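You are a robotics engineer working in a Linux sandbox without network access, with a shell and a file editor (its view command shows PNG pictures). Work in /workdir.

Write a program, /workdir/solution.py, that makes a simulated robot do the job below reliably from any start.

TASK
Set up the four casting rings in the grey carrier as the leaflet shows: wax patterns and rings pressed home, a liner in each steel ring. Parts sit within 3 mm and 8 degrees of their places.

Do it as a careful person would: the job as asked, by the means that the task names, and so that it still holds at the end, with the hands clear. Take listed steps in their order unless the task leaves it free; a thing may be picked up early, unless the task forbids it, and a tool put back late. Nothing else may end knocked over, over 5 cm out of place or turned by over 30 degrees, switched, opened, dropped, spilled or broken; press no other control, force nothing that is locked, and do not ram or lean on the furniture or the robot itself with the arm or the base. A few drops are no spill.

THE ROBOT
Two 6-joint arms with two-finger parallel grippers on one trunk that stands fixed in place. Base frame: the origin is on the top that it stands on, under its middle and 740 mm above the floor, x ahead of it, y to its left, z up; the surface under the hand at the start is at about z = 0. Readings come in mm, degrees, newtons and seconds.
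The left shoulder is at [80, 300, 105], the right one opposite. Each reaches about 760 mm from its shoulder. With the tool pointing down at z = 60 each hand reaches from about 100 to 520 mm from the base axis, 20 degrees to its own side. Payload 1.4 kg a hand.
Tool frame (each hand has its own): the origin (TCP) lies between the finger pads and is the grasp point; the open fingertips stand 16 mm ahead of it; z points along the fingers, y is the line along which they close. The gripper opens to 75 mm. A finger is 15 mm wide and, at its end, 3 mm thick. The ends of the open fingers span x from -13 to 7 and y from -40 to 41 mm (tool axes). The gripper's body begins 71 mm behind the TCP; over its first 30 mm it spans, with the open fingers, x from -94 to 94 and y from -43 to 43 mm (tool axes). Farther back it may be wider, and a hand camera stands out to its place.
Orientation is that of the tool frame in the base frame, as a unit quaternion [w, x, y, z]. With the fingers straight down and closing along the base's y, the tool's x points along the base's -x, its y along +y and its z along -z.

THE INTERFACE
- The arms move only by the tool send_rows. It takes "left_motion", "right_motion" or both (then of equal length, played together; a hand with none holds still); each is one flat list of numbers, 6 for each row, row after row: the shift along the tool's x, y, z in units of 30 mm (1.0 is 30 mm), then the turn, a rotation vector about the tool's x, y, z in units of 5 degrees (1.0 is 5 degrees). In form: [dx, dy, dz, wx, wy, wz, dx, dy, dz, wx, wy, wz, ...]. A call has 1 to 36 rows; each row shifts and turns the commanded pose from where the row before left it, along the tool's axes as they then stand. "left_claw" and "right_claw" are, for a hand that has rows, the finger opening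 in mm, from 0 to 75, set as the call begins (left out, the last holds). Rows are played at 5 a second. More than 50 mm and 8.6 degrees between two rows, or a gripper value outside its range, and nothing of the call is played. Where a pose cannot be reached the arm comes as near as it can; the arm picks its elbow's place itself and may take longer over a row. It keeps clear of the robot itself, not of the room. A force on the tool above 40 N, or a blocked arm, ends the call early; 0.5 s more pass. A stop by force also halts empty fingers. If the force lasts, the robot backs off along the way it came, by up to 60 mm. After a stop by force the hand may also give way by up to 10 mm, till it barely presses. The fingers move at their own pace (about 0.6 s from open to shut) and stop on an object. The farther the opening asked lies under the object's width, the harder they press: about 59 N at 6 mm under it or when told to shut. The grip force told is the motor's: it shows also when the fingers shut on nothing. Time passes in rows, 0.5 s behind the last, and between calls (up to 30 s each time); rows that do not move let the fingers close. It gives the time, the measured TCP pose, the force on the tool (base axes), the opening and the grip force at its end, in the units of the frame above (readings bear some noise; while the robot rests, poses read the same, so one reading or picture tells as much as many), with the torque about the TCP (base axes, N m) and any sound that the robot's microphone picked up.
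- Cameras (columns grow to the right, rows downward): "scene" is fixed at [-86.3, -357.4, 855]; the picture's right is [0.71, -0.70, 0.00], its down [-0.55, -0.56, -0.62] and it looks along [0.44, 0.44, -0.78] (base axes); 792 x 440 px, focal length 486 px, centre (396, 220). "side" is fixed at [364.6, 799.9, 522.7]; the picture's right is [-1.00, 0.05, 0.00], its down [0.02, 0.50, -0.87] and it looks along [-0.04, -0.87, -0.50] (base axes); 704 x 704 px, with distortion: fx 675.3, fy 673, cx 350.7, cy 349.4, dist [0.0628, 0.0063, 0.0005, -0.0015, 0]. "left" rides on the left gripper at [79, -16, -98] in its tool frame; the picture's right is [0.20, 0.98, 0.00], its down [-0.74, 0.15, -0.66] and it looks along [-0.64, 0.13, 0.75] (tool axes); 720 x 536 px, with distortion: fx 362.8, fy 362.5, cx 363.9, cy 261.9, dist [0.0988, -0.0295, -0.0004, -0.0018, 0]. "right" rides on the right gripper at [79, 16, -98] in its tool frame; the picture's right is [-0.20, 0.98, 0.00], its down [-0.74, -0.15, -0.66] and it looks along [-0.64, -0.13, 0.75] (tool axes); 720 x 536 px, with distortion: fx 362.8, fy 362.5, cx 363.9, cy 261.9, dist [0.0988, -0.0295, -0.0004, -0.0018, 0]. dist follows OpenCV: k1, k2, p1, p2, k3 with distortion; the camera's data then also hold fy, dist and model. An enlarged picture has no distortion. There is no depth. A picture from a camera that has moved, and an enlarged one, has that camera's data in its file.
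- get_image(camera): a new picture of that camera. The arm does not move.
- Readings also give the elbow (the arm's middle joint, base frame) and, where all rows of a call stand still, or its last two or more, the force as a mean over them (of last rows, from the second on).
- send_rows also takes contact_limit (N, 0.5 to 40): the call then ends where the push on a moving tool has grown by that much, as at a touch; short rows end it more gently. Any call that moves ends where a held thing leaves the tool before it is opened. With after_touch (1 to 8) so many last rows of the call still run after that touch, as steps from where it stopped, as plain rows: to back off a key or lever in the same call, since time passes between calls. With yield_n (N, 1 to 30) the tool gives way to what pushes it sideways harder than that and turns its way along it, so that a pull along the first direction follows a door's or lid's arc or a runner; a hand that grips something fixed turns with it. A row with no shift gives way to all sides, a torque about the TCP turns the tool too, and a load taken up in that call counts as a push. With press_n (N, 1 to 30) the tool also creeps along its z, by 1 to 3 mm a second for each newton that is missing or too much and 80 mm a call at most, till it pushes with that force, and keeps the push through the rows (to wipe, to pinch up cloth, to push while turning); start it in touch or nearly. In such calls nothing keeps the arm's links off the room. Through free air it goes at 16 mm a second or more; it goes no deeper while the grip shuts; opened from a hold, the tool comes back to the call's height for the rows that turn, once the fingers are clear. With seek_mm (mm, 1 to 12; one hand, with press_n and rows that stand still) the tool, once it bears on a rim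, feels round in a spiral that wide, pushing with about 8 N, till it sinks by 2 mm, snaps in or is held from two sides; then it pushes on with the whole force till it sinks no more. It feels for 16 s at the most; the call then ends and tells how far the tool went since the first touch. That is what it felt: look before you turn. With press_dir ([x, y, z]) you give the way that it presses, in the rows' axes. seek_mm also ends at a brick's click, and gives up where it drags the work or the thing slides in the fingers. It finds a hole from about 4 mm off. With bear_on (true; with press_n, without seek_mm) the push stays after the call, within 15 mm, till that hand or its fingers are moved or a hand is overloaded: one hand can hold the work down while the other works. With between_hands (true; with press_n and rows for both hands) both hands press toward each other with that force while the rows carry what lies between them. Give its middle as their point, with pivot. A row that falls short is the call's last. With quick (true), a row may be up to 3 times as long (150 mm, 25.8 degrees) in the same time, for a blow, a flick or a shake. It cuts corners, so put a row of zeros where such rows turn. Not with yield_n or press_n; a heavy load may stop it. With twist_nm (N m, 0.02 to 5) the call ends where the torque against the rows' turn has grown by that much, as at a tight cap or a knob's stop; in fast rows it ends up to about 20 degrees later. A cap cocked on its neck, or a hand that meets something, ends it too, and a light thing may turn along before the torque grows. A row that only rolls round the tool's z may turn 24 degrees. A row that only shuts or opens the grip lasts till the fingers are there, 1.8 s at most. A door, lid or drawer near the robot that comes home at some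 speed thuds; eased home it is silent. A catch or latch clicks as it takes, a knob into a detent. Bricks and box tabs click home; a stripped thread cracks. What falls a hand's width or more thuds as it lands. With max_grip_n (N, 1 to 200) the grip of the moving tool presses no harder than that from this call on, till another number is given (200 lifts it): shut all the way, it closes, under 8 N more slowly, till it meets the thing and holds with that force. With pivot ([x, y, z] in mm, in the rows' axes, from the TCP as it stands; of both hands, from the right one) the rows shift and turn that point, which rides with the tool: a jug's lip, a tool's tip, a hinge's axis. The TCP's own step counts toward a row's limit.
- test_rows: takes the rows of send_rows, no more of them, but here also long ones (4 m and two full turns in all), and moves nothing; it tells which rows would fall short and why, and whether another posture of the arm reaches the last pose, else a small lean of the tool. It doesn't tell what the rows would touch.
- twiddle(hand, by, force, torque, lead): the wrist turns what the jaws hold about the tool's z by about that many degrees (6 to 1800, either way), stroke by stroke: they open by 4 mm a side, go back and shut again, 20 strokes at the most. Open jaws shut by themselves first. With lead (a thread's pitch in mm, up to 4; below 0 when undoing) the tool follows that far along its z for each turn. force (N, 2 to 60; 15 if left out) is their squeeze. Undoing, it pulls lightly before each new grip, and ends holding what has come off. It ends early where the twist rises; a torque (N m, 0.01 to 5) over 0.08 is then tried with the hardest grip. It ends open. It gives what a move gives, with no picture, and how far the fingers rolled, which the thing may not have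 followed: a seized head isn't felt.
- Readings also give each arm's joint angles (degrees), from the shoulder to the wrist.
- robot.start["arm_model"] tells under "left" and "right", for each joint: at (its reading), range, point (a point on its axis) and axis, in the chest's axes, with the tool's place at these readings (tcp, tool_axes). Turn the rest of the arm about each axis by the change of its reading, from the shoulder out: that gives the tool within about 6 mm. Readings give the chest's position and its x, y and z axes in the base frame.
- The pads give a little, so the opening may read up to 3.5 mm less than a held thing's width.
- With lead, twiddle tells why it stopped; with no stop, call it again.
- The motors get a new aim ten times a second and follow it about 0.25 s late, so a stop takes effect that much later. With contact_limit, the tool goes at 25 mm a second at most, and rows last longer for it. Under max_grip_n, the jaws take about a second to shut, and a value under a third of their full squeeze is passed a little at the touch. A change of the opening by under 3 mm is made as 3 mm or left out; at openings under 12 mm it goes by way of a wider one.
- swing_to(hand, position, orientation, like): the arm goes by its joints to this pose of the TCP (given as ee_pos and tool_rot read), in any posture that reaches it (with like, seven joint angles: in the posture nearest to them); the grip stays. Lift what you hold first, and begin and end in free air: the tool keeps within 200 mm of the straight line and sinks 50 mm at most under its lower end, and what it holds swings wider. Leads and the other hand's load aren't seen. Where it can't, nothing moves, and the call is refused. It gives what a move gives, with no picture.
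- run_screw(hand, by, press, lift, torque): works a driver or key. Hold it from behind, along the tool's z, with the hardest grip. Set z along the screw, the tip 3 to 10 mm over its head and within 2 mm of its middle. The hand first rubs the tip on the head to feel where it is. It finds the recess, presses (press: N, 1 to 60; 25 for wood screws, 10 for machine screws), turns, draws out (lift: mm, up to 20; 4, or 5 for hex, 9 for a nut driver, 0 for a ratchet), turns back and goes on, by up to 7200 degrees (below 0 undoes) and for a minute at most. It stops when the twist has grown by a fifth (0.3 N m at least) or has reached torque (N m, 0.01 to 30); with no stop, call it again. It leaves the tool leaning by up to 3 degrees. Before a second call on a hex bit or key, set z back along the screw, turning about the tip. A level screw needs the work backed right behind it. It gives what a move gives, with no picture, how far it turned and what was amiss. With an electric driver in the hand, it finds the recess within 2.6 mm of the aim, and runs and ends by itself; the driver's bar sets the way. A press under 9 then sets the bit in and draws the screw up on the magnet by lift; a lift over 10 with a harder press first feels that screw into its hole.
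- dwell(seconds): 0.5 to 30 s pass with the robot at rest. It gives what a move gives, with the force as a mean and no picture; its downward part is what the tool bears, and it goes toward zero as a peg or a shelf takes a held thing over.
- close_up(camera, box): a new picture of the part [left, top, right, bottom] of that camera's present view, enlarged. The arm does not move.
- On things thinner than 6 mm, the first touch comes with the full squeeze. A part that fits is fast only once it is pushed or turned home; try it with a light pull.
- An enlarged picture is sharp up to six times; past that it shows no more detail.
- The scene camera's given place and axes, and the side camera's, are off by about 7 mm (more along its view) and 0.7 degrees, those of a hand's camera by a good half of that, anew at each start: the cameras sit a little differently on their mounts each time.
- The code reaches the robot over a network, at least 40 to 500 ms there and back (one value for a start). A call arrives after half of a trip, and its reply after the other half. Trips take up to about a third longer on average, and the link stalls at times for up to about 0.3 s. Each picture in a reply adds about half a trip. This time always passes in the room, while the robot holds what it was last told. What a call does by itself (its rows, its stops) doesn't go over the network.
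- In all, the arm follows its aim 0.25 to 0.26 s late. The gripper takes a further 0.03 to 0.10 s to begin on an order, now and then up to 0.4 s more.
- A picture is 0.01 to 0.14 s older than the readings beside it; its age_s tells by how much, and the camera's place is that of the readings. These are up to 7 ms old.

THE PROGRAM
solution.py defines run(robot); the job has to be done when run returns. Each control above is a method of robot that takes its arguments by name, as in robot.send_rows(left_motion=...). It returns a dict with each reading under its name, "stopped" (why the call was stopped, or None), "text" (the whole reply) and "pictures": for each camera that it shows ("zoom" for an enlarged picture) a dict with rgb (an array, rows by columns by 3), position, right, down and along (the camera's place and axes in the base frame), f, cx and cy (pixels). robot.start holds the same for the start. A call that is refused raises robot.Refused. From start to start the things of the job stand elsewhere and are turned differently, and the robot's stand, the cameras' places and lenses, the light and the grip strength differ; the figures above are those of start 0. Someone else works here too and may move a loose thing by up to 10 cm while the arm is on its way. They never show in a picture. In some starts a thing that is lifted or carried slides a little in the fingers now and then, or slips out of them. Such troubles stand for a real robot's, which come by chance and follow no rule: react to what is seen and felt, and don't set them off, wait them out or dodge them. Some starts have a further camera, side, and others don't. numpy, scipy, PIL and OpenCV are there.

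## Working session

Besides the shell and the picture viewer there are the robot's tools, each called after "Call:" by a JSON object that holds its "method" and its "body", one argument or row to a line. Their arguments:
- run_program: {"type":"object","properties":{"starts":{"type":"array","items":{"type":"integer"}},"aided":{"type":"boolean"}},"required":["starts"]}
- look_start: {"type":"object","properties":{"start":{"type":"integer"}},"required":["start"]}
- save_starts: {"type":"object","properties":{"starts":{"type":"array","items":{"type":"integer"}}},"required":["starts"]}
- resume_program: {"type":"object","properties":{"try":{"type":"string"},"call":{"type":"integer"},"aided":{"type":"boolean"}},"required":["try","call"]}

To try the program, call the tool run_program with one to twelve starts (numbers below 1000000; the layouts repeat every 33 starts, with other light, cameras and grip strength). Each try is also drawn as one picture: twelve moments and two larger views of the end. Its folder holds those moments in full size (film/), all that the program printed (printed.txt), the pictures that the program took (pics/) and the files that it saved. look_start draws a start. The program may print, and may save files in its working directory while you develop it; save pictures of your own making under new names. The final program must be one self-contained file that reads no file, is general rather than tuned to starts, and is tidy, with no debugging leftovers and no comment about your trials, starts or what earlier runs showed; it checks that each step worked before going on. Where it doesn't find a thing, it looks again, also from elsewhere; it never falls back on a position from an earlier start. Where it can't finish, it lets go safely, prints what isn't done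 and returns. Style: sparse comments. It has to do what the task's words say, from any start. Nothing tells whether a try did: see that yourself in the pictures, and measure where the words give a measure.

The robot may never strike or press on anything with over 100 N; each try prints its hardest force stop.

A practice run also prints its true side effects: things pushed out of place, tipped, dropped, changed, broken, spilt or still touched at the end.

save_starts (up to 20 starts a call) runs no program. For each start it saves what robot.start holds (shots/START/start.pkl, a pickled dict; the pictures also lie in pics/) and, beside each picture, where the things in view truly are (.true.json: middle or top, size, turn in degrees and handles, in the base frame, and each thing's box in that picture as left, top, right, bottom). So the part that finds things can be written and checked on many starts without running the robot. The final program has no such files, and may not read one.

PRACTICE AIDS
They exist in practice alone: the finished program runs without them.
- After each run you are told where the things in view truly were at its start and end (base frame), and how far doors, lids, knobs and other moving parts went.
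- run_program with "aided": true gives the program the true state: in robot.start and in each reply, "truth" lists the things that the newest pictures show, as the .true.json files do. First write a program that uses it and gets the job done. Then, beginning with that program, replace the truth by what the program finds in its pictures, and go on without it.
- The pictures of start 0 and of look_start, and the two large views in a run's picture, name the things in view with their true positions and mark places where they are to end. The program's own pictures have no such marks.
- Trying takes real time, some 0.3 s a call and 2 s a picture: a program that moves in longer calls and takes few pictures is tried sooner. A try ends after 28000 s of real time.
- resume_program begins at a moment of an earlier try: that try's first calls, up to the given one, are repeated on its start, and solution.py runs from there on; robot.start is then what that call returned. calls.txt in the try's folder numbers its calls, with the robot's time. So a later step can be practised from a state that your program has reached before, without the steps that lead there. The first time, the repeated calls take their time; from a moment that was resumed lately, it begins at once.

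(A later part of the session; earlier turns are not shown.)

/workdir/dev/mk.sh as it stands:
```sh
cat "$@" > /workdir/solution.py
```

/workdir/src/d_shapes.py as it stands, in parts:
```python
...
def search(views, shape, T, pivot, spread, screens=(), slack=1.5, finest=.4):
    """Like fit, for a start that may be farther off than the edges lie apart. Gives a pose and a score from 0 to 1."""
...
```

```bash
cd /workdir; sed -n 1,340p src/f_job.py
```

```text
# ---------------------------------------------------------------- planning

PAD = np.array([0., 0., 9.])
SPINS = np.arange(0, 360, 10) * DEG
INFEASIBLE = -99
# The height in a part's own frame at which it is gripped; a pattern may also be taken by its ball, to move it aside.
GRIP = {'base': 15.5, 'pattern': 32, 'ring': 36, 'liner': 42}
BALL = 18.5
# Heights over the table: a part's foot once home, the mouth that it enters, its foot on arrival and when let go.
SEAT = {'base': 8.4, 'pattern': 20.1, 'ring': 13.9, 'liner': 13.9}
MOUTH = {'base': 14, 'pattern': 30.4, 'ring': 25.4, 'liner': 67.9}
ARRIVAL = {'base': 40, 'pattern': 56, 'ring': 72, 'liner': 88}
RELEASE = {'base': 8.4, 'pattern': 23.6, 'ring': 17, 'liner': 63.4}
# How far over its seat a part's foot may stand for a push from above to take it home.
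PROUD = {'base': 4, 'pattern': 7.5, 'ring': 7, 'liner': 42}

Grip = namedtuple('Grip', 'height girth opening')
Plan = namedtuple('Plan', 'worth arm tool hold grip move')


def usual_grip(part, clearance=9):
    return Grip(GRIP[part.kind], 2 * part.shape.radius, min(75, 2 * (part.shape.radius + clearance)))


def grasps(part, pose, grip, floor=0):
    """Tool poses that take a part, the part's pose in the tool for each, and how much each is disliked."""
    by_ball = grip.height == BALL
    pad = np.array([1 if by_ball else -3, 0, 12]) if part.kind == 'pattern' else PAD
    if lean(pose) < 40 * DEG:
        tilts = {'base': (0, 15, 30), 'pattern': (0, 20, 40), 'ring': (0, 15, 30, 45), 'liner': (0, 15, 30)}[part.kind]
        yaws, tilts = grid(SPINS, np.unique(np.outer([-1, 1], tilts))).T
        tools = pose @ tool_pose(grip.height * UP, yaws, tilts * DEG) @ shift(*-pad)
        return tools, inv(tools) @ pose, abs(tilts) / 5 + 25 * abs(tools[:, 2, 1])
    ends, tilts = pose[None], (-45, -30, -15, 0, 15, 30, 34, 38, 42, 46)
    if part.kind in ('ring', 'liner'):
        ends, tilts = np.array([pose, pose @ shift(z=part.shape.height) @ turn(X, np.pi)]), tilts[3:]
    end, way, tilt, roll = grid(range(len(ends)), (1, -1), tilts, (0, -15, 15)).T
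    ends, points = ends[end], apply(ends[end], grip.height * UP)
    yaws = np.arctan2(way * ends[:, 1, 2], way * ends[:, 0, 2])
    tools = tool_pose(points, yaws, way * tilt * DEG, roll * DEG) @ shift(*-pad)
    costs = 9. * (roll != 0)
    if part.kind == 'pattern':
        tips = place_balls(tools, finger_balls(FINGER, grip.opening - 8))
        level = np.maximum(points[:, 2] - (5.7 if by_ball else 14), floor) + .7
        tools[:, 2, 3] += level - (tips[..., 2] - tips[..., 3]).min(-1)
        stem_hidden = np.maximum(tilt + 51 - lean(pose) / DEG, 0)
        costs = 2.2 * costs + (abs(tilt) / 8 if by_ball else stem_hidden / 3)
    return tools, inv(tools) @ ends, costs


def pressing_width(part):
    """The opening at which the fingertips bear on a part's crowns or on either side of its rim."""
    if part.kind == 'pattern':
        return max(0, 2 * part.shape.crowns[0, 0] - 3)
    inner, outer = part.shape.solids[0, :2]
    return inner + outer - (5 if part.kind == 'liner' else 3)


class Planner(World):
    def holder(self, part):
        """The thing that a part goes into."""
        kind = 'ring' if part.kind == 'liner' else 'base'
        return self.carrier if part.kind == 'base' else next(p for p in self.parts if (p.kind, p.pocket) == (kind, part.pocket))

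    def seat(self, part):
        return shift(*apply(self.carrier.pose, (*POCKETS[part.pocket], 0))[:2], SEAT[part.kind])

    def mouth(self, part):
        return np.r_[self.seat(part)[:2, 3], MOUTH[part.kind]]

    def pocket_mates(self, part):
        return [p for p in self.parts if p.pocket == part.pocket and (p.placed or p is part)]

    def ease(self, arm, tools, width, ignore, least, rises=(0, 25, 55)):
        """The room that an arm has while it comes down to each tool pose, marked down for poses that have failed."""
        q = np.array([arm.joints_for(shift(z=rise) @ tools) for rise in rises])
        ease = np.minimum((arm.slack(q).min(0) / DEG - 3) * 2, 15)
        ok = ease > max(least, 0)
        for poses in q:
            if ok.any():
                ease[ok] = np.minimum(ease[ok], self.room(arm, poses[ok], width, ignore, False, True))
                ok &= ease > least
        if ok.any():
            for tool in arm.subject.tried[-5:]:
                ease -= 5 * (length(untwist(inv(tool) @ tools) / np.repeat([50, 25 * DEG], 3)) < 1)
        return np.where(ok, ease, INFEASIBLE)

    def fitting_ease(self, arm, part, tools, least=0):
        return self.ease(arm, tools, 2 * part.shape.radius + 10, [part, self.holder(part)], least, (0, 30, 65))

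    def fitting(self, arm, part, in_hand, least=0):
        """The best tool pose for setting a held part into its seat, and the room there."""
        tools = shift(*self.seat(part)[:2, 3], RELEASE[part.kind]) @ turn(Z, SPINS) @ inv(in_hand)
        ease, q = self.fitting_ease(arm, part, tools, least), np.nan_to_num(arm.joints_for(tools))
        lever = apply(inv(arm.shoulder @ frames(q)[0]), self.mouth(part))[:, 0]
        ease = np.where(ease > INFEASIBLE, ease - np.maximum(220 - lever, 0) / 12, ease)
        k = (ease - 2 * abs(q[:, 4])).argmax()
        return tools[k], ease[k]

    def pressing(self, part):
        """The arm, the tool pose and the point of the tool for pressing on a part in its seat."""
        yaws, tilts = grid(SPINS, [0, -12, 12, -25, 25]).T
        tips = np.c_[1 - 4.5 * np.sign(tilts), 0 * tilts, 16 + 0 * tilts]
        tools = tool_pose(apply(self.seat(part), part.shape.height * UP), yaws, tilts * DEG) @ shift(*-tips.T)
        ease = np.array([self.ease(arm, tools, pressing_width(part), self.pocket_mates(part), 0, (-5, 30)) for arm in self.arms])
        if ease.max() == INFEASIBLE:
            raise Setback('no room to press on it')
        worth = ease - abs(tilts) / 3 - [length(np.nan_to_num(arm.joints_for(tools)) * [1, 0, 0, 0, 0, 2]) for arm in self.arms]
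        if part.kind == 'pattern':
            crowns = part.shape.crowns @ part.pose[:3, :3].T
            for side in (-1, 1):
                fingertips = side * part.shape.crowns[0, 0] * tools[:, None, :2, 1]
                worth -= 2 * length(fingertips - (crowns - crowns.mean(0))[:, :2]).min(-1)
        side, k = np.unravel_index(worth.argmax(), worth.shape)
        return self.arms[side], tools[k], tips[k]

    def taking_ease(self, arm, part, tools, grip, least):
        """Like ease, for fingers that must also have nothing else between them as they shut."""
        ease = self.ease(arm, tools, grip.opening, [] if grip.height == BALL else [part], least)
        ok = ease > INFEASIBLE
        ease[ok] = np.where(self.ease(arm, tools[ok], grip.girth, [part], least - 1, [0]) > INFEASIBLE, ease[ok], INFEASIBLE)
        return ease

    def direct_plan(self, part, pose, grip, known, floor=0, most=np.inf):
        """The best way of taking a part from a pose straight to its seat."""
        tools, holds, costs = grasps(part, pose, grip, floor)
        plans = []
        for arm in self.arms:
            ease = np.full(len(tools), float(INFEASIBLE))
            for k in np.flatnonzero((costs < most) & (holds[:, 2, 2] < -.45)):
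                key = arm.name, *np.round(holds[k, :3, 2] * 20), np.round(inv(holds[k])[2, 3])
                if key not in known:
                    known[key] = self.fitting(arm, part, holds[k], 2.5)[1]
                ease[k] = known[key]
            ok = ease > INFEASIBLE
            ease[ok] = np.minimum(ease[ok], self.taking_ease(arm, part, tools[ok], grip, 2.5))
            plans += [Plan(ease[k] - costs[k] + 5, arm, tools[k], holds[k], grip, None) for k in np.flatnonzero(ease > INFEASIBLE)]
        return max(plans, key=lambda plan: plan.worth, default=Plan(INFEASIBLE, *[None] * 5))

    def plan_with(self, part, grip, aside, leeway):
        """The best plan for a grip. It may be only a move on the table, to where the part can be taken better."""
        over_carrier = self.carrier.distance(apply(part.pose, [grip.height * UP]) * [1, 1, 0])[0] < 0
        floor, known = 14 * over_carrier, {}
        best = self.direct_plan(part, part.pose, grip, known, floor, 0 if aside or grip.height == BALL else np.inf)
        if best.worth < 14:
            tools, holds, costs = grasps(part, part.pose, grip, floor)
            takes = [(arm, self.taking_ease(arm, part, tools, grip, 1 - leeway) - costs - 15) for arm in self.arms]
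            for move in self.free_moves(part):
                if best.worth > max(worth.max() for _, worth in takes) + 14:
                    break
                after = max(self.direct_plan(part, move @ part.pose, usual_grip(part), known, most=8).worth - 5, -12)
                for arm, worth in takes:
                    k = np.flatnonzero(worth + after > best.worth)
                    both = np.minimum(worth[k], self.ease(arm, move @ tools[k], grip.opening, [part], 1) - costs[k] - 15)
                    for j, value in zip(k, both + after):
                        if value > best.worth:
                            best = Plan(value, arm, tools[j], holds[j], grip, move)
        return best

    def plan(self, part, aside, leeway):
        """How to take a part, or None. With leeway the fingers may brush against things."""
        grips = [usual_grip(part), usual_grip(part, 4.5)]
        if part.kind == 'pattern' and lean(part.pose) > 40 * DEG:
            flat = abs(lean(part.pose) - lean(part.rests[0])) < 15 * DEG and part.underside < 4
            grips.insert(2 if flat else 0, Grip(BALL, 8, 17))
        for grip in grips:
            plan = self.plan_with(part, grip, aside, leeway)
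            if plan.arm:
                note('plan', part.name, 'worth %.1f' % plan.worth, plan.arm.name, 'tilt %.0f' % (lean(plan.tool @ DOWN) / DEG), 'roll %.0f' % (np.arcsin(plan.tool[2, 1]) / DEG), plan.move is not None, grip, leeway)
                return plan
        return None

    def free_moves(self, part):
        """Moves without tilt that bring a part to a free place on the table."""
        places = np.c_[rng.uniform([170, -200], [440, 330], (3000, 2)), np.zeros(3000)]
        places[:, 1] += max(0, self.carrier.pose[1, 3] - 200)
        things = [self.carrier, self.clutter] + self.leaflets + self.loose([part])
        room = np.min([thing.distance(places + z * UP) for thing in things for z in (10, 30)], 0)
        places = places[(room > part.shape.radius + 28) & self.clutter.on_table(places)][:240]
        moves = shift(*places.T) @ turn(Z, rng.uniform(0, 2 * np.pi, len(places))) @ shift(*-part.centre[:2])
        return moves @ shift(z=np.clip(part.underside, 0, 2) - part.underside)


# ---------------------------------------------------------------- the job

class Job(Planner):
    def leads(self, part):
        """Yields poses near which a loose part may be: as known, as a new look over the table gives, then in the pockets."""
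        for again in (False, True):
            if again:
                part.pose = None
                self.remap()
            if part.pose is not None:
                yield part.pose
            while part.guesses:
                yield part.guesses.pop(0)
        for pocket in sorted(POCKETS, key=lambda pocket: pocket != part.pocket):
            yield self.carrier.pose @ shift(*POCKETS[pocket], SEAT[part.kind])

    def inspect(self, part):
        """Looks from two sides for a part, at its pose and around it. Gives a score, the likeliest pose and the pictures."""
        point, others = part.centre, self.loose([part])
        views = [self.look(arm, point, 60 if part.kind == 'pattern' else 80) for arm in self.two_sides(point, 22, [part])]
        self.clutter.carve(views)
        pose, score = measure(views, part, part.pose, others + [self.carrier])
        show('inspect', views, part, pose, score, apply(pose, part.middle), lean(pose) / DEG)
        found = [(score, pose, views)]
        if score < .55:
            resting = candidates(views, part, point * [1, 1, 0] + grid(*[np.arange(-60, 61, 3.)] * 2, [0]))
            starts = [(.04, T) for _, T in sorted(resting, key=lambda pair: -pair[0])[:2]]
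            for doubt, pose in starts + [(.04 if part.kind == 'pattern' else .1, T) for T in anywhere(views, part, point)]:
                for _ in range(2):
                    pose, score = measure(views, part, pose, others + [self.carrier])
                part.pose = pose
                show('around', views, part, pose, score, doubt, part.centre, lean(pose) / DEG, part.underside)
                if part.underside > -4 and all(p.placed or p.distance(part.centre[None])[0] > -2 for p in others):
                    found.append((score - doubt, pose, views))
        return max(found, key=lambda entry: entry[0])

    def locate(self, part):
        """Finds and measures a loose part and its close neighbours. The more often it has failed, the longer it looks."""
        score, pose, views = 0, None, None
        for part.pose in self.leads(part):
            try:
                score, pose, views = max((score, pose, views), self.inspect(part), key=lambda entry: entry[0])
            except Setback as reason:
                note('cannot inspect', reason)
            if score > min(.45 + .04 * part.tries, .62):
                break
        if score < .42:
            part.pose, part.tries = None, part.tries + 1
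            raise Setback('it was not found')
        part.pose, part.guesses = pose, part.guesses if score < .62 else []
        part.placed = part.doubted = self.stands(part)
        if abs(part.underside) < 4:
            part.pose = shift(z=-part.underside) @ pose
        self.clutter.explain([part])
        for other in self.loose([part]):
            near = [T for T in [other.pose] + other.guesses if length(apply(T, other.middle) - part.centre) < 50]
            if near and not other.placed:
                pose, score = measure(views, other, near[0], self.loose([other]))
                show('neighbour', views, other, pose, score, apply(pose, other.middle), lean(pose) / DEG)
                other.pose = pose if score > .45 else other.pose

    def pick(self, part, plan):
        arm, grip = plan.arm, plan.grip
        part.pose, part.snapped, part.presses = plan.tool @ plan.hold, False, 0
        arm.subject.tried.append(plan.tool)
        self.park(arm.partner)
        self.travel(arm, arm.joints_for(shift(z=55) @ plan.tool), grip.opening)
        view = self.look(arm, part.centre, 32 if part.kind == 'pattern' else 52)
        pose, score = search([view], part.shape, part.pose, shift(*part.centre), [2, 2, .7, .01, .01, .03],
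                             self.loose([part]), 2.)
        show('pregrasp', [view], part, pose, score)
        if score < .36:
            raise Setback('it has moved')
        tool = shift(*(apply(pose, part.middle) - part.centre) * [1, 1, part.kind != 'pattern']) @ plan.tool
        part.pose = pose
        ok = arm.line_up(tool, PAD, 7, 1.)
        rest = arm.lower(PAD, apply(tool, PAD)[2])
        note('grasp miss', ok, untwist(inv(tool) @ arm.tool) * [1, 1, 1, 57, 57, 57], rest)
        if rest > 5:
            raise Setback('the fingers met something')
        arm.grip(0, 2 if part.soft else 14 if part.kind == 'pattern' else 30)
        arm.play([arm.aim], hold=2)
        note('width', arm.width, grip.girth)
        if not (1 - part.give) * grip.girth < arm.width < grip.girth + 2.5:
            raise Setback('the grip missed it')
        arm.held, arm.in_hand, arm.taken_at = part, inv(arm.tool) @ part.pose, arm.tool
        arm.in_hand[1, 3] -= apply(arm.in_hand, grip.height * UP)[1]
        arm.rise(55)
        if part.kind != 'pattern':
            view = self.look(arm, apply(arm.tool @ arm.in_hand, part.middle), 45)
            self.in_fingers(arm, [view], arm.tool, np.array([2, 1, 2, .03, .06, .03]))

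    def in_fingers(self, arm, views, tool, spread):
        """Measures the held part, which may have slid in the fingers."""
        part = arm.held
        if part.soft:
            across = np.r_[arm.in_hand[1, :2], 0, 0]
            part.squash = np.eye(4) - np.outer(across, across) * max(0, 1 - (arm.width + 1.3) / 2 / part.shape.radius)
        start, pivot = tool @ arm.in_hand @ part.squash, tool @ shift(*apply(arm.in_hand, GRIP[part.kind] * UP))
        pose, score = search(views, part.shape, start, pivot, spread, self.loose(), 1.3)
        if score < .68:
            slid = search(views, part.shape, start, pivot, np.maximum(spread, [4, 1, 4, .04, .14, .04]), self.loose(), 2.5)
            pose, score = slid if slid[1] > score + .05 else (pose, score)
        if score < .4:
            swung = hunt(views, part.shape, start, pivot, [6, 2, 6, .08, .3, .08], self.loose())
            pose, score = swung if swung[1] > score + .1 else (pose, score)
        pose = pose @ inv(part.squash)
        show('held', views, part, pose, score, untwist(inv(pivot) @ pose @ inv(arm.in_hand) @ inv(tool) @ pivot) * [1, 1, 1, 57, 57, 57], screens=self.loose())
        if score < .3:
            raise Setback('it cannot be made out in the fingers')
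        arm.in_hand, part.pose = inv(tool) @ pose, pose

    def assembly(self):
        """The carrier with the rims of the parts that are home in it."""
        rims = [(*POCKETS[p.pocket], SEAT[p.kind] + z, r) for p in self.parts if p.done and p.kind in ('base', 'ring')
                for _, _, z, r in p.shape.circles if z == p.shape.walls[0][3]]
        return Shape(circles=self.carrier.shape.circles[4:] + rims, lines=self.carrier.shape.lines)

    def anchored(self, arm, part, height):
        """A picture of a part's place, its camera set right by the thing that the part goes into.

        Where the hand hides that, its surroundings or the last correction from close by serve; failing both it gives None.
        """
        def register(view, shape, pose, before, doubts, screens, tilt):
            found = []
            for doubt in doubts:
                spread = np.array([2, 2, 2, tilt, tilt, .005]) * doubt
                seen, score = search([view], shape, shift(*before) @ pose, shift(*before + mouth), spread, screens, 1 + .5 * doubt)
                found.append((score - .04 * doubt, score, apply(seen @ inv(pose), mouth) - mouth))
                if score > .65:
                    break
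            return max(found, key=lambda entry: entry[0])[1:]

        holder, mouth = self.holder(part), self.mouth(part)
        view = self.look(arm, mouth + height * UP, 62 if part.kind == 'base' else 48)
        screens, tilt = self.loose([holder]) + [self.carrier] * (part.kind != 'base'), .003 if part.kind == 'base' else .015
        if arm.held or arm.partner.held:
            screens.append(part)
        known = arm.anchor is not None and length(arm.anchor.eye - view.eye) < 50
        before = arm.anchor.offset if known else np.zeros(3)
        score, offset = register(view, holder.shape, holder.pose, before, (.4, 1, 3)[not known:], screens, tilt)
        if score < .55 and part.kind != 'base':
            around, rough = register(self.look(arm, mouth, 100), self.assembly(), self.carrier.pose, before, (1, 3),
                                     screens + [holder], .004)
            note('around', around, rough, 'own', score, offset)
            if around > .5:
                known, before = True, rough
                score, offset = register(view, holder.shape, holder.pose, before, (.4,), screens, tilt)
        view.sure = score > .38
        view.offset = offset if view.sure else before
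        show('anchor', [view], holder, shift(*view.offset) @ holder.pose, score, view.offset, screens=screens)
        view.pose = shift(*-view.offset) @ view.pose
        arm.anchor = view if view.sure or known else None
        return arm.anchor
```

```bash
cd /workdir; sed -n 340,700p src/f_job.py; cat src/x_dev.py src/mk.sh src/fake.py
```

```text
    def trusted(self, views, part):
        """The anchored pictures. If none shows the thing that a part goes into, that is to be looked for again."""
        views, holder = [view for view in views if view], self.holder(part)
        if not any(view.sure for view in views):
            self.in_doubt = True
            if holder is not self.carrier:
                holder.done, holder.doubted = False, True
            raise Setback('its place is not where it was')
        return views

    def call_witness(self, arm, part, tool):
        """Brings the other hand's camera to where it sees from the side how a part is set in. Gives its arm, or None."""
        other, mouth = arm.partner, self.mouth(part)
        hover = shift(z=mouth[2] - RELEASE[part.kind] + 5) @ tool
        try:
            q, eyes, worth = self.viewpoints(other, mouth, 14, self.pocket_mates(part))
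            rays = unit(mouth - eyes)
            worth += length(np.cross(rays, unit(mouth - (hover @ arm.mount)[:3, 3]))) - 1.5 * abs(rays[:, 2] + .55)
            hand = np.vstack([place_balls(hover, finger_balls(FINGER_FILLING, arm.width)),
                              arm.balls(arm.joints_for(hover), arm.width, load=False)]) + [0, 0, 0, 2]
            foot = mouth + grid([-.8, 0, .8], [-.8, 0, .8], [0, 1]) * [part.shape.radius, part.shape.radius, 22]
            worth -= [2 * blocked(eye, foot, hand).mean() for eye in eyes]
            for rise in (0, 35, 65):
                gap = self.apart(other.balls(q, 0), arm, arm.joints_for(shift(z=rise) @ tool))
                worth[~(gap > 35 + arm.shyness)] = INFEASIBLE
            if worth.max() > INFEASIBLE:
                self.travel(other, q[worth.argmax()], 0)
                note('witness', eyes[worth.argmax()] - mouth, worth.max())
                return other
        except Setback:
            pass
        return None

    def sight(self, arm, witness, height=5, spread=(1.2, 1, 1.2, .02, .03, .02)):
        """Measures the held part against its place. Gives the shift from the pictures to the arm's reckoning."""
        part = arm.held
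        part.pose = arm.tool @ arm.in_hand
        views = self.trusted([self.anchored(each, part, height) for each in (arm, witness) if each], part)
        if views[0].arm is not arm:
            raise Setback('the hand does not see its place')
        self.in_fingers(arm, views, shift(*-views[0].offset) @ arm.tool, spread)
        return views[0].offset

    def upright(self, arm, place):
        """The tool pose nearest to the present one that holds the part upright at a place."""
        axis = (arm.tool @ arm.in_hand)[:3, 2]
        tool = twist(np.r_[0, 0, 0, unit(np.cross(axis, UP)) * np.arccos(min(axis[2], 1))]) @ arm.tool
        return shift(*place - (tool @ arm.in_hand)[:3, 3]) @ tool

    def hold_over(self, arm, witness, place, height):
        """Lines the held part up at a height over a place, by what the cameras see."""
        tolerance = .7 if arm.held.snaps else .45
        for _ in range(5):
            offset = self.sight(arm, witness)
            foot, goal = arm.in_hand[:3, 3], self.upright(arm, place + offset)
            if self.fitting_ease(arm, arm.held, shift(*-offset) @ goal[None], -4)[0] == INFEASIBLE:
                raise Setback('it has turned in the fingers')
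            note('off hover', untwist(inv(arm.hover(goal, foot, height) @ arm.in_hand) @ arm.tool @ arm.in_hand) * [1, 1, 1, 57, 57, 57])
            if arm.line_up(goal, foot, height, tolerance + .15, tries=0) and lean(arm.held.pose) < 3 * DEG:
                break
            arm.line_up(goal, foot, height, tolerance)
        return offset

    def ease_off_rim(self, arm):
        """Moves a held part that has caught on a rim toward its low side, which is already inside."""
        foot = arm.in_hand[:3, 3]
        goal = apply(arm.tool, foot) + 2 * unit(arm.held.pose[:3, 2] * [1, 1, 0])
        arm.settle(foot, goal, np.diag([1, 1, .6]), .8, arm.tool, 2)

    def enter(self, arm, witness):
        """Lowers the held part into its place as far as it may be let go."""
        part = arm.held
        mouth, bias = self.mouth(part), np.zeros(3)
        # The foot comes down along an arc, which crosses the axis at the first of these depths and ends at the second.
        crossing, depth = {'base': (0, 5), 'pattern': (2.5, 6.8), 'ring': (1.5, 4), 'liner': (.5, 4.5)}[part.kind]
        for attempt in range(6):
            offset = self.hold_over(arm, witness, mouth + bias - crossing * UP, crossing + (3 if part.kind == 'liner' else 4.5))
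            rest = arm.lower(arm.in_hand[:3, 3], mouth[2] + offset[2] - depth)
            note('lowered', rest, apply(arm.tool, arm.in_hand[:3, 3]) - offset - mouth)
            offset = self.sight(arm, witness)
            miss = part.pose[:3, 3] - mouth
            note('seen at', miss, lean(part.pose) / DEG)
            if part.kind in ('base', 'liner') and lean(part.pose) > 3 * DEG:
                self.ease_off_rim(arm)
                offset = self.sight(arm, witness)
                miss = part.pose[:3, 3] - mouth
                note('seen at', miss, 'after easing', lean(part.pose) / DEG)
            if part.snapped or miss[2] < 2.5 - depth and length(miss[:2]) < (1.6 if part.kind == 'liner' else 3.5):
                if part.kind == 'ring' and not part.snapped:
                    arm.glide(self.upright(arm, offset + [*mouth[:2], RELEASE['ring']]), step=6)
                    part.pose = shift(*-offset) @ arm.tool @ arm.in_hand
                return
            if part.kind == 'liner':
                bias[:2] = np.clip(bias - .6 * miss, -1.2, 1.2)[:2]
            arm.rise(max(mouth[2] + 5 - part.pose[2, 3], 4))
        raise Setback('it does not go in')

    def insert(self, arm):
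        part = arm.held
        x, y = self.seat(part)[:2, 3]
        for _ in range(3):
            tool, ease = self.fitting(arm, part, arm.in_hand)
            note('fitting', ease, 'tilt %.0f' % (lean(tool @ DOWN) / DEG))
            if ease == INFEASIBLE:
                raise Setback('no room for the hand')
            self.park(arm.partner)
            self.travel(arm, arm.joints_for(shift(z=ARRIVAL[part.kind] - RELEASE[part.kind]) @ tool))
            witness = self.call_witness(arm, part, tool) if part.kind != 'base' else None
            part.tried.append(tool)
            offset = self.sight(arm, witness, 22, (2, 1, 2, .06, .06, .06))
            if self.fitting_ease(arm, part, self.upright(arm, [x, y, RELEASE[part.kind]])[None], -1) > INFEASIBLE:
                break
        if part.kind == 'ring':
            arm.glide(self.upright(arm, offset + [x, y, ARRIVAL['ring'] - 8]))
        arm.glide(arm.hover(self.upright(arm, offset + self.mouth(part)), arm.in_hand[:3, 3], 6))
        self.enter(arm, witness)
        part.placed, part.doubted, part.tried = True, False, []
        self.let_go(arm)

    def let_go(self, arm):
        width = arm.width
        if arm.held:
            width = 2 * arm.held.shape.radius if arm.held.soft else width
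            arm.held.squash, arm.held = np.eye(4), None
        arm.grip(min(75, width + 13), 200)
        arm.rise(60)

    def set_down(self, arm, tool):
        """Lays the held part on the table."""
        part = arm.held
        self.travel(arm, arm.joints_for(shift(z=55) @ tool))
        arm.glide(shift(z=5) @ tool)
        note('set down', arm.lower(PAD, apply(tool, PAD)[2]))
        part.pose = shift(z=tool[2, 3] - arm.tool[2, 3]) @ arm.tool @ arm.in_hand
        self.let_go(arm)

    def is_lined(self, views, liner):
        """Whether a steel ring is dull inside. A bare one mirrors the colour of its base."""
        seat = self.seat(liner)
        wall = apply(seat, ((liner.shape.radius - 1.5) * spokes(24)[0] + np.arange(20, 47, 3)[:, None, None] * UP).reshape(-1, 3))
        samples = []
        for view in views:
            top = wall + (view.eye - wall) * (MOUTH['liner'] - wall[:, 2:]) / (view.eye[2] - wall[:, 2:])
            seen = view.shows(wall) & (length((top - seat[:3, 3])[:, :2]) < liner.shape.radius - 2.5)
            samples += list(view.sample(view.chroma(), view.project(wall[seen])) - view.arm.cast)
        note('lined', len(samples), np.median(samples, 0) if samples else None)
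        return len(samples) > 10 and length(np.median(samples, 0)) < .4

    def askew(self, views, part):
        """The likeliest pose of a part that leans on the rim of what it goes into."""
        heading, tilt, depth = grid(SPINS, np.arange(0, 56, 4) * DEG, np.arange(0, 25, 4)).T
        r = 2 if part.kind == 'pattern' else part.shape.radius
        poses = shift(*self.mouth(part)) @ turn(Z, heading) @ shift(r + 1) @ turn(Y, tilt) @ shift(-r, 0, -depth)
        poses = poses[depth * np.cos(tilt) < MOUTH[part.kind] - SEAT[part.kind] + 1]
        return best_spin(views, part, poses[likeness(views, part, poses, 2.5).argmax()])

    def stands(self, part):
        """Whether a part stands in its place, so that a push from above would take it home."""
        miss = part.pose[:3, 3] - self.seat(part)[:3, 3]
        return length(miss[:2]) < 3 and miss[2] < PROUD[part.kind] and lean(part.pose) < (15 if part.kind == 'pattern' else 9) * DEG

    def review(self, views, part):
        """Measures a part that was put in its place. Tells whether it stands there."""
        seat, screens = self.seat(part), self.loose([part]) + [self.carrier]
        pivot = shift(*self.mouth(part) - 4 * UP)
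        narrow = np.array([.7, .7, 1.5, .09, .09, .15] if part.kind == 'pattern' else [.7, .7, 1.5, .04, .04, .001])
        wide = np.maximum(narrow * 2, [2, 2, 4, .1, .1, 0])
        starts = [best_spin(views, part, seat, screens), shift(z=seat[2, 3] + 1 - part.pose[2, 3]) @ part.pose]
        if part.kind == 'liner':
            starts = [seat] if self.is_lined(views, part) else []
        found = [search(views, part.shape, start, pivot, narrow, screens, 1.3) for start in starts]
        if part.kind == 'liner' or max(score for _, score in found) < .62:
            pose, score = hunt(views, part.shape, self.askew(views, part), pivot, wide, screens)
            found.append((pose, score - .03))
        pose, score = max(found, key=lambda pair: pair[1])
        show('review', views, part, pose, score, pose[:3, 3] - seat[:3, 3], lean(pose) / DEG, np.array([f[1] for f in found]) * 100, screens=screens)
        if score > .4:
            part.pose = pose
        return score > .4 and self.stands(part)

    def examine(self, part):
        """Looks at a part's place from two sides. A part that is not in it counts as loose again."""
        sides = self.two_sides(self.mouth(part), 20, self.pocket_mates(part))
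        views = self.trusted([self.anchored(arm, part, 12) for arm in sides], part)
        if not any(self.review(views, part) for _ in range(2)):
            part.placed = False
            raise Setback('it does not stand in its place')

    def is_home(self, part, tolerance=1.):
        above, straight = part.pose[2, 3] - SEAT[part.kind], lean(part.pose) < 3.5 * DEG * tolerance
        if part.snaps:
            return part.snapped or part.presses > 2 and straight and above < .7
        return straight and above < 2.2 * tolerance

    def come_over(self, part):
        """Brings a hand over a part in its place, ready to press on it."""
        arm, tool, tip = self.pressing(part)
        self.park(arm.partner)
        self.travel(arm, arm.joints_for(shift(z=18 + part.pose[2, 3] - SEAT[part.kind]) @ tool), pressing_width(part))
        return arm, tool, tip, self.anchored(arm, part, 12)

    def press_home(self, part):
        """Presses on a part with the fingertips, harder each time until it is heard to snap in."""
        arm, tool, tip, view = self.come_over(part)
        part.tried.append(tool)
        if not view:
            raise Setback('its place cannot be seen from above')
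        top, centred = part.shape.height * UP, shift(*view.offset) @ tool
        goal = shift(*apply(part.pose, top) - apply(self.seat(part), top)) @ centred
        arm.line_up(goal, tip, 4, .6)
        note('touch', arm.lower(tip, apply(goal, tip)[2] + .5), apply(arm.tool, tip) - apply(goal, tip))
        for force in (9, 17, 25, 33) if part.snaps else (4 if part.kind == 'liner' else 10,):
            sunk = min(apply(arm.tool, tip)[2] - apply(centred, tip)[2], 1)
            if sunk < -4 or part.snapped:
                break
            arm.press(shift(z=(sunk - 1.5) * part.snaps) @ centred, tip, force)
        part.presses += 1
        arm.glide(shift(z=18) @ goal)
        arm.rise(30)

    def secure(self, part):
        """Checks a part in its place, and presses on it unless it is home."""
        doubted, part.doubted = part.doubted, True
        if not part.snapped:
            view = None if doubted else self.come_over(part)[3]
            if not (view and self.review([view], part) and (part.snaps or self.is_home(part, .8))):
                self.examine(part)
        if not self.is_home(part):
            self.press_home(part)
            if not part.snapped:
                self.examine(part)
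            if not self.is_home(part):
                raise Setback('it did not go home')
        part.pose = self.seat(part) @ turn(Z, np.arctan2(part.pose[1, 0], part.pose[0, 0]))
        part.done, part.doubted = True, False

    def carry(self, part, aside=False):
        """Takes a part to its place, or to a free spot from where it can be taken better."""
        self.locate(part)
        if part.placed:
            return
        plan = self.plan(part, aside, 0)
        neighbours = [p for p in self.loose([part]) if not p.placed and length(p.centre - part.centre) < 110]
        if not plan and neighbours and not aside and part.cleared < 3:
            part.cleared += 1
            return self.carry(min(neighbours, key=lambda p: length(p.centre - part.centre)), True)
        plan = plan or self.plan(part, aside, 4) or self.plan(part, aside, 9)
        if not plan:
            raise Setback('no way to take it')
        self.pick(part, plan)
        if plan.move is None:
            self.insert(plan.arm)
        else:
            self.set_down(plan.arm, plan.move @ plan.arm.taken_at)

    def install(self, part):
        for arm in self.arms:
            arm.subject = part
        if self.in_doubt:
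            self.remap()
            self.in_doubt = False
        for _ in range(3):
            if not part.placed:
                self.carry(part)
        if not part.placed:
            raise Setback('it cannot be taken the right way')
        self.secure(part)
        for arm in self.arms:
            arm.shyness = 0

    def put_back(self, arm):
        """Lays the held part on the table, by choice where it was taken."""
        part = arm.held
        arm.rise(np.clip(80 - (arm.tool @ arm.in_hand)[2, 3], 5, 70))
        part.pose = arm.taken_at @ arm.in_hand
        tools = np.vstack([[shift(z=max(0, -part.underside))], self.free_moves(part)]) @ arm.taken_at
        worth = self.ease(arm, tools, arm.width + 13, [part], -3) + rng.uniform(0, 2, len(tools))
        worth[0] += 8 if part.underside < 4 else -20
        arm.subject.tried.append(tools[worth.argmax()])
        self.set_down(arm, tools[worth.argmax()])

    def free_hands(self):
        """Puts down what a hand holds and lifts the hands clear."""
        for _ in range(4):
            for arm in sorted(self.arms, key=lambda arm: bool(arm.held)):
                try:
                    if arm.held and arm.width < 1:
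                        part, arm.held = arm.held, None
                        part.pose, part.squash = shift(*arm.tool[:2, 3]) @ part.rests[0], np.eye(4)
                    if arm.held:
                        self.put_back(arm)
                    elif arm.tool[2, 3] < 75:
                        self.let_go(arm)
                    self.park(arm)
                except (Setback, self.robot.Refused) as reason:
                    note('free hands', arm.name, reason)

    def next_part(self):
        """The next part by the leaflet. One that keeps failing waits for the others of its step."""
        due = [part for k, part in enumerate(self.parts) if not part.done and part.tries < 9
               and all(p.done for p in self.parts[:k] if p.pocket == part.pocket)]
        return min(due, key=lambda part: (list(SEAT).index(part.kind), part.tries // 2), default=None)

    def work(self):
        for part in iter(self.next_part, None):
            try:
                checkpoint(self, part)
                self.install(part)
            except (Setback, self.robot.Refused) as reason:
                note('SETBACK', part.name, reason)
                part.trouble, part.tries = str(reason), part.tries + 1
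                self.free_hands()
            if any(arm.held for arm in self.arms):
                raise Setback('a part cannot be put down')


def run(robot):
    job = Job(robot)
    try:
        job.map_table()
        job.work()
    except (Setback, robot.Refused) as reason:
        print('Stopped early:', reason)
    job.free_hands()
    for part in job.parts:
        if not part.done:
            print(f'Not done: the {part.name} ({part.trouble}).')


import os, pickle, time, resource
cv2.setNumThreads(1)
np.set_printoptions(precision=1, suppress=True, linewidth=170)
SAVE = True
LOG = dict(n=0, file=None, robot=None, part='')


def note(*a):
    with open('log.txt', 'a') as f:
        print('[%d]' % LOG['robot'].calls, *[round(float(x), 2) if isinstance(x, (float, np.floating)) else x for x in a], file=f)


def show(tag, views, part, pose, share, *extra, screens=()):
    LOG['n'] += 1
    ims = []
    for v in views:
        im = (255 * (v.rgb / 255.) ** .7).astype(np.uint8).copy()
        T = pose @ getattr(part, 'squash', np.eye(4))
        pts, _ = visible_outline(v, part.shape, T, 2., screens)
        for p in v.project(apply(T, pts)):
            cv2.circle(im, (int(round(p[0])), int(round(p[1]))), 1, (255, 0, 255), -1)
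        cv2.putText(im, '%d %s %.2f' % (LOG['n'], tag, share), (8, 28), 0, .9, (255, 255, 255), 2)
        ims.append(cv2.resize(im, (720, 540)))
    cv2.imwrite('v%03d.jpg' % LOG['n'], np.hstack(ims)[..., ::-1])
    if SAVE:
        pickle.dump(dict(views=[{k: (v.name if k == 'arm' else v) for k, v in v.__dict__.items() if k != 'cache'} for v in views], pose=pose, name=getattr(part, 'name', 'carrier'),
                     screens=[(p.name, p.pose) for p in screens], extra=extra, squash=getattr(part, 'squash', None)), open('v%03d.pkl' % LOG['n'], 'wb'))
    note('#%d' % LOG['n'], tag, 'share %.2f' % share, *extra)


class Proxy:
    def __init__(self, robot, calls=0):
        self.r, self.calls, self.start, self.Refused = robot, calls, robot.start, robot.Refused

    def __getattr__(self, name):
        if name.startswith('__') or name == 'r':
        def call(**k):
            self.calls += 1
            reply = getattr(self.r, name)(**k)
            if name != 'close_up':
                text = reply['text']
                odd = [l for l in text.split('\n') if any(w in l for w in ('sound', 'click', 'thud', 'crack', 'hear'))]
                if reply['stopped'] or odd:
                    note('!!', name, reply['stopped'], odd)
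                self.last = reply
            return reply
        return call


def freeze(o):
    if isinstance(o, (Part, Carrier, Leaflet, Clutter, Arm)):
        return {k: v for k, v in o.__dict__.items() if k in ('guesses', 'tries', 'presses', 'tried', 'cleared', 'pose', 'placed', 'snapped', 'done', 'doubted', 'fingertip', 'errors', 'cast', 'lag_precision', 'lag_evidence', 'aim', 'q', 'width', 'lens', 'in_hand', 'height', 'ground', 'table', 'bare')}


def checkpoint(w, part=None):
    if part is not None:
        note('=====', part.name, 't=%.0f cpu=%.0f rss=%d' % (time.time() - LOG['t0'], time.process_time(), resource.getrusage(0).ru_maxrss // 1024))
    d = dict(parts=[freeze(p) for p in w.parts], carrier=freeze(w.carrier), leaflets=[freeze(l) for l in w.leaflets],
             clutter=freeze(w.clutter), arms=[freeze(a) for a in w.arms], held=[(a.held and a.held.name, a.taken_at, a.held and a.held.squash) for a in w.arms], calls=w.robot.calls, start={k: v for k, v in w.robot.start.items() if k != 'pictures'})
    pickle.dump(d, open('ck%d.pkl' % w.robot.calls, 'wb'))
    if part is not None and w.robot.calls > 2000:
        raise RuntimeError('too many calls')


def restore(path, robot):
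    d = pickle.load(open(path, 'rb'))
    robot.start = dict(d['start'], pictures={n: a['lens'] for n, a in zip(('left', 'right'), d['arms'])})
    robot.calls = d['calls']
    w = Job(robot)
    for o, s in zip(w.parts + w.arms, d['parts'] + d['arms']):
        o.__dict__.update(s)
    for a, (name, taken, squash) in zip(w.arms, d.get('held', [])):
        if name:
            a.held, a.taken_at = next(p for p in w.parts if p.name == name), taken
            a.held.squash = squash
    w.carrier, w.leaflets = Carrier(d['carrier']['pose']), [Leaflet(l['pose']) for l in d['leaflets']]
    w.clutter = Clutter.__new__(Clutter)
    w.clutter.__dict__.update(d['clutter'])
    w.clutter.explain([])
    for a in w.arms:
        a.subject = a.held or w.next_part() or w.parts[0]
    return w


def run(robot):
    import traceback
    robot = LOG['robot'] = Proxy(robot)
    LOG['t0'] = time.time()
    w = restore(RESUME, robot) if RESUME else Job(robot)
    try:
        if not RESUME:
            w.map_table()
            note('map', w.carrier.pose[:2, 3])
        experiment(w) if 'experiment' in globals() else w.work()
    except Exception:
        note(traceback.format_exc())
        print(traceback.format_exc()[-200:])
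        if w.clutter is not None:
            checkpoint(w)
        return
    w.free_hands()
    checkpoint(w)
    note('END t=%.0f' % (time.time() - LOG['t0']))
    for part in w.parts:
        if not part.done:
            print(f'Not done: the {part.name} ({part.trouble}).')
# usage: mk.sh [resume checkpoint] [python expr of part indices] [experiment file]
cd /workdir/src; (cat [a-w]_*.py x_dev.py; echo; echo "RESUME='$1'"; echo "ONLY=${2:-range(14)}"; [ -n "$3" ] && cat $3) > /workdir/solution.py; true
import pickle,glob,sys
sys.path.insert(0,'/workdir/dev')
from v import mont,gam
for f in sorted(glob.glob('/workdir/src/[a-x]_*.py')): exec(compile(open(f).read(),f,'exec'))
np.set_printoptions(precision=2,suppress=True,linewidth=170)
def note(*a): print(*[round(float(x),2) if isinstance(x,(float,np.floating)) else x for x in a])
class Fake:
    class Refused(Exception):pass
    def __init__(s,start): s.start=start
def load(path,errors=True):
    d=pickle.load(open(path,'rb'));w=Job(Fake(d['start']))
    if errors:
        for a,e in zip(w.arms,d['errors']):a.errors=e
    for v in d['views']:
        o=View.__new__(View);o.__dict__.update(v);o.arm=w.arms[v['hand']=='right'];o.cache={};w.views.append(o)
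    w.data=d;w.truth={t['name']:t for t in d['start'].get('truth',[])}
    return w
def rundir(run): return glob.glob('/workdir/runs/%s*'%run)[0]
def world(run,call=None):
    cks=sorted(int(f.split('ck')[-1][:-4]) for f in glob.glob(rundir(run)+'/ck*.pkl'))
    return restore(rundir(run)+'/ck%d.pkl'%(call or cks[0]),Fake(None))
def shot(w,run,n):
    d=pickle.load(open(rundir(run)+'/v%03d.pkl'%n,'rb'));V=[]
    for v in d['views']:
        o=View.__new__(View);o.__dict__.update(v);o.arm=w.arms[v['arm']=='right'];o.cache={};V.append(o)
    P={p.name:p for p in w.parts};P['carrier']=w.carrier;S=[]
    for name,pose in d['screens']:P[name].pose=pose;S.append(P[name])
    P[d['name']].squash=d.get('squash')
    return V,P[d['name']],d['pose'],S
def draw(v,shape,T,screens=(),g=.6):
    im=gam(v.rgb,g).copy();pts,_=visible_outline(v,shape,T,2.,screens)
    for p in v.project(apply(T,pts)):cv2.circle(im,(int(round(p[0]*8)),int(round(p[1]*8))),10,(255,0,255),-1,cv2.LINE_AA,3)
    return im
```

View /workdir/start0/pics/000_side.png

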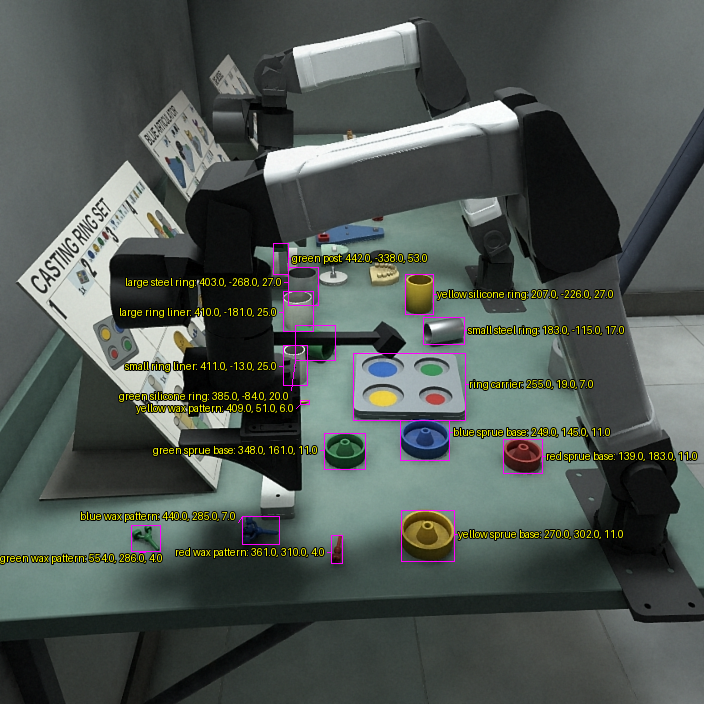

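```bash
cd /workdir; ls; ls runs | tail -30; df -h . | tail -1; cat t14.py; cat m.py
```

```text
dev
e1.py
exp_l1.py
m.py
m1.png
m2.png
o0.txt
o1.txt
pics
runs
shots
solution.py
src
src_bak1
src_bak2
src_bak3
src_bak4
src_bak5
src_bak6
start0
t1.py
t10.py
t11.py
t12.py
t13.py
t14.py
t15.py
t16.py
t17.py
t18.py
t19.py
t2.py
t20.py
t3.py
t4.py
t5.pkl
t5.py
t5b.py
t6.py
t7.py
t8.py
t9.py
top.txt
tr.py
015_start10
015_start25
015_start6
015_start9
016_start0
017_start0
018_start0
019_start0
030_start0
031_start0
032_start0
033_start34
033_start35
033_start37
033_start40
033_start43
033_start58
034_start67
034_start68
034_start70
034_start73
034_start76
034_start91
035_start101
035_start106
035_start108
035_start109
035_start124
035_start88
036_start109
/dev/vda        252G   17G   65G  21% /
exec(open('/workdir/src/fake.py').read())
import time,resource
from tr import truth
cv2.setNumThreads(1)
for s in sys.argv[1:]:
    w=pickle.load(open('/workdir/dev/w%s.pkl'%s,'rb'));w.parts=parts_list()
    T=truth(int(s));off=w.carrier.pose[:3,3]-T['ring carrier']['centre'];off[2]=0
    t=time.process_time();w.take_stock(w.parts);print('t',time.process_time()-t)
    for p in w.parts:
        for a in w.arms:a.subject=p
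        print(p.name, None if p.pose is None else [int(length(apply(P,p.middle)-off-T[p.name]['centre'])) for P in [p.pose]+p.guesses],end=' ')
        t=time.process_time();pl=w.plan(p,False,0) or w.plan(p,False,4);print('   %.1fs'%(time.process_time()-t), '' if pl else 'NO PLAN')
        p.pose,p.placed=w.seat(p),True
print(resource.getrusage(0).ru_maxrss//1024)
import sys,cv2,glob,numpy as np
sys.path.insert(0,'/workdir/dev')
from v import mont
d=glob.glob('/workdir/runs/%s*'%sys.argv[1])[0];ims=[]
sc=float(sys.argv[2])
for n in sys.argv[3:]:
    im=cv2.imread(f'{d}/v{int(n):03d}.jpg')[...,::-1]
    ims+=[im[:,i:i+720] for i in range(0,im.shape[1],720)]
mont(ims,min(len(ims),int(2.05/sc)),scale=sc)
```

```bash
cd /workdir; grep -n -A70 '===== blue wax' runs/035_start124/log.txt | cut -c1-220 | head -75; echo; cat runs/03[345]*/log.txt | grep ' anchor share' | python3 -c "
import sys,re,numpy as np
v=[];
for l in sys.stdin:
    m=re.search(r'share (\S+) \[(.*)\]',l)
    if float(m[1])>.38: v.append(np.linalg.norm([float(x) for x in m[2].split()]))
v=np.array(v);print(len(v),np.percentile(v,[50,90,99,99.9]),(v>8).sum())"; for d in runs/03[345]*; do echo $d $(grep ' anchor share' $d/log.txt | python3 -c "
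import sys,re,numpy as np
v=[0];
for l in sys.stdin:
    m=re.search(r'share (\S+) \[(.*)\]',l)
    if float(m[1])>.38: v.append(np.linalg.norm([float(x) for x in m[2].split()]))
print(np.sort(v)[-4:].round(1))"); done
```

```text
261:[690] ===== blue wax pattern t=1177 cpu=257 rss=530
262-[696] #155 inspect share 0.19 [424.7 566.4  19.7] 82.28
263-[696] #156 around share 0.32 0.04 [427.6 563.5  21.8] 66.71 13.49
264-[696] #157 around share 0.22 0.04 [421.2 575.3   5.8] 61.68 -3.81
265-[696] #158 around share 0.65 0.04 [426.7 563.   16.3] 114.26 -2.48
266-[696] #159 around share 0.21 0.04 [428.1 575.5  23.9] 50.85 11.78
267-[696] #160 around share 0.28 0.04 [410.2 572.9  -0.1] 34.94 -15.26
268-[696] plan blue wax pattern worth -24.1 left tilt 0 roll 0 True Grip(height=18.5, girth=8, opening=17) 0
269-[699] #161 pregrasp share 0.58
270-[703] grasp miss True [ 1.3  0.9 -5.6 -1.  -0.2  0.3] 5.59
271-[703] SETBACK blue wax pattern the fingers met something
272:[708] ===== blue wax pattern t=1245 cpu=285 rss=530
273-[714] #162 inspect share 0.61 [427.4 562.8  17.9] 114.58
274-[714] plan blue wax pattern worth -25.3 left tilt 15 roll 0 True Grip(height=18.5, girth=8, opening=17) 0
275-[717] #163 pregrasp share 0.55
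276-[725] grasp miss True [-0.8 -0.2 -2.6  0.5 -1.   4.5] 2.73
277-[727] width 2.9 8
278-[736] set down 3.09
279-[745] #164 inspect share 0.20 [360.4 143.   17.1] 113.87
280-[745] #165 around share 0.24 0.04 [362.5 137.7  12.9] 49.5 0.55
281-[745] #166 around share 0.17 0.04 [370.1 146.1   4.8] 84.75 -7.61
282-[745] #167 around share 0.40 0.04 [364.2 141.4  20.6] 176.7 1.04
283-[745] #168 around share 0.24 0.04 [357.1 132.4   1.8] 6.34 -16.11
284-[745] #169 around share 0.26 0.04 [371.  143.7   3.9] 53.57 -7.59
285-[753] #170 inspect share 0.10 [ 238.  -195.7   18.7] 69.85
286-[753] #171 around share 0.14 0.04 [ 221.7 -186.2   16. ] 84.54 4.3
287-[753] #172 around share 0.10 0.04 [ 247.5 -197.2    9.1] 70.72 1.03
288-[753] #173 around share 0.12 0.04 [ 264.  -204.    45.3] 74.91 36.48
289-[753] #174 around share 0.14 0.04 [ 281.6 -209.8   37.5] 121.55 17.36
290-[753] #175 around share 0.12 0.04 [ 293.6 -215.    19.2] 159.04 -2.29
291-[759] #176 inspect share 0.15 [ 318.8 -396.5   17.5] 82.27
292-[759] #177 around share 0.15 0.04 [ 316.1 -403.4   12.8] 72.5 4.29
293-[759] #178 around share 0.17 0.04 [ 315.6 -401.4    9.9] 80.68 0.98
294-[759] #179 around share 0.19 0.04 [ 315.5 -403.3   10.7] 96.5 -4.62
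295-[759] #180 around share 0.26 0.04 [ 301.7 -397.2    8.8] 175.91 -10.98
296-[759] #181 around share 0.00 0.04 [ 317.  -384.8   -9.7] 95.65 -24.67
297-[765] #182 inspect share 0.09 [ 377.7 -384.4    6.9] 91.86
298-[765] #183 around share 0.12 0.04 [ 423.  -406.    10.7] 75.7 1.62
299-[765] #184 around share 0.12 0.04 [ 418.1 -375.5   20. ] 65.24 11.27
300-[765] #185 around share 0.12 0.04 [ 375.5 -338.1   62.3] 130.98 41.15
301-[765] #186 around share 0.12 0.04 [ 401.3 -334.5   60.1] 123.53 40.22
302-[765] #187 around share 0.09 0.04 [ 409.8 -340.9   41.8] 142.67 20.07
303-[826] carrier [243.2 450. ] 0.79
304-[826] carrier [243.6 449.9] 0.78
305-[826] found [('blue wax pattern', array([360. , 140. ,   7.3]), 3), ('large steel ring', array([175.7, 180. ,  27.5]), 2)]
306-[832] #188 inspect share 0.16 [357.1 134.2   7.2] 77.79
307-[832] #189 around share 0.17 0.04 [360.2 132.1   2.7] 80.1 -7.44
308-[832] #190 around share 0.20 0.04 [366.3 140.9   7.3] 82.6 -4.47
309-[832] #191 around share 0.71 0.04 [363.3 138.6  20.5] 179.68 1.25
310-[832] #192 around share 0.14 0.04 [356.5 133.4   4.8] 89.88 -8.96
311-[832] #193 around share 0.24 0.04 [370.6 145.2   0.1] 19.27 -17.04
312-[832] plan blue wax pattern worth -23.1 left tilt 0 roll 0 True Grip(height=18.5, girth=8, opening=17) 0
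313-[835] #194 pregrasp share 0.63
314-[843] grasp miss True [ 0.6 -1.1  0.8  0.7 -0.2  5.6] -0.81
315-[845] width 6.7 8
316-[852] set down -0.28
317-[861] #195 inspect share 0.23 [365.6 396.8  14.7] 163.23
318-[861] #196 around share 0.26 0.04 [361.1 394.5  17.8] 78.6 8.49
319-[861] #197 around share 0.21 0.04 [365.7 392.7   3.4] 73.2 -5.45
320-[861] #198 around share 0.54 0.04 [357.4 389.2   7.4] 174.19 -12.68
321-[861] #199 around share 0.20 0.04 [365.4 395.   19.3] 163.3 -1.63
322-[861] #200 around share 0.37 0.04 [362.8 405.3   5.8] 159.07 -15.77
323-[920] carrier [244. 449.] 0.8
324-[920] carrier [243.6 449.3] 0.82
325-[920] found [('blue wax pattern', array([363. , 395. ,   7.3]), 3), ('large steel ring', array([176.3, 180.2,  27.7]), 2)]
326-[926] #201 inspect share 0.21 [362.3 396.3   8.4] 67.41
327-[926] #202 around share 0.19 0.04 [367.2 397.5   7.8] 50.26 -4.39
328-[926] #203 around share 0.16 0.04 [354.4 397.8   4.9] 70.42 -3.34
329-[926] #204 around share 0.71 0.04 [361.6 395.7  18.2] 179.73 -1.03
330-[926] #205 around share 0.23 0.04 [370.8 395.5   1.2] 9.99 -16.59
331-[926] #206 around share 0.37 0.04 [352.6 395.6   6.1] 173.69 -14.04
332-[926] plan blue wax pattern worth -26.6 left tilt 30 roll 0 True Grip(height=18.5, girth=8, opening=17) 0
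333-[929] #207 pregrasp share 0.55
334-[935] grasp miss True [ 0.5  0.1 -0.1  1.6 -0.6  4.4] -0.11
335-[937] width 6.4 8

2817 [ 1.6583124   3.50142828  6.03008429 25.15928205] 11
runs/033_start34 [2.9 3. 3.3 4. ]
runs/033_start35 [6. 6.2 6.5 6.8]
runs/033_start37 [0]
runs/033_start40 [0]
runs/033_start43 [5.7 5.8 6. 6.4]
runs/033_start58 [5.6 6. 6. 6. ]
runs/034_start67 [3.6 4.5 4.5 4.6]
runs/034_start68 [4.6 4.8 5.5 5.6]
runs/034_start70 [5. 5.4 5.5 5.7]
runs/034_start73 [2.9 3. 3.3 3.3]
runs/034_start76 [7.4 7.5 7.5 7.6]
runs/034_start91 [5.2 5.2 5.3 5.6]
runs/035_start101 [4.2 4.6 4.8 5.1]
runs/035_start106 [3.1 3.3 3.3 3.6]
runs/035_start108 [3.7 3.7 3.7 3.7]
runs/035_start109 [25.1 25.3 25.6 25.9]
runs/035_start124 [4.9 5.2 5.2 9.8]
runs/035_start88 [3.2 3.3 3.5 3.5]grep: runs/033_start37/log.txt: No such file or directory
grep: runs/033_start40/log.txt: No such file or directory
```

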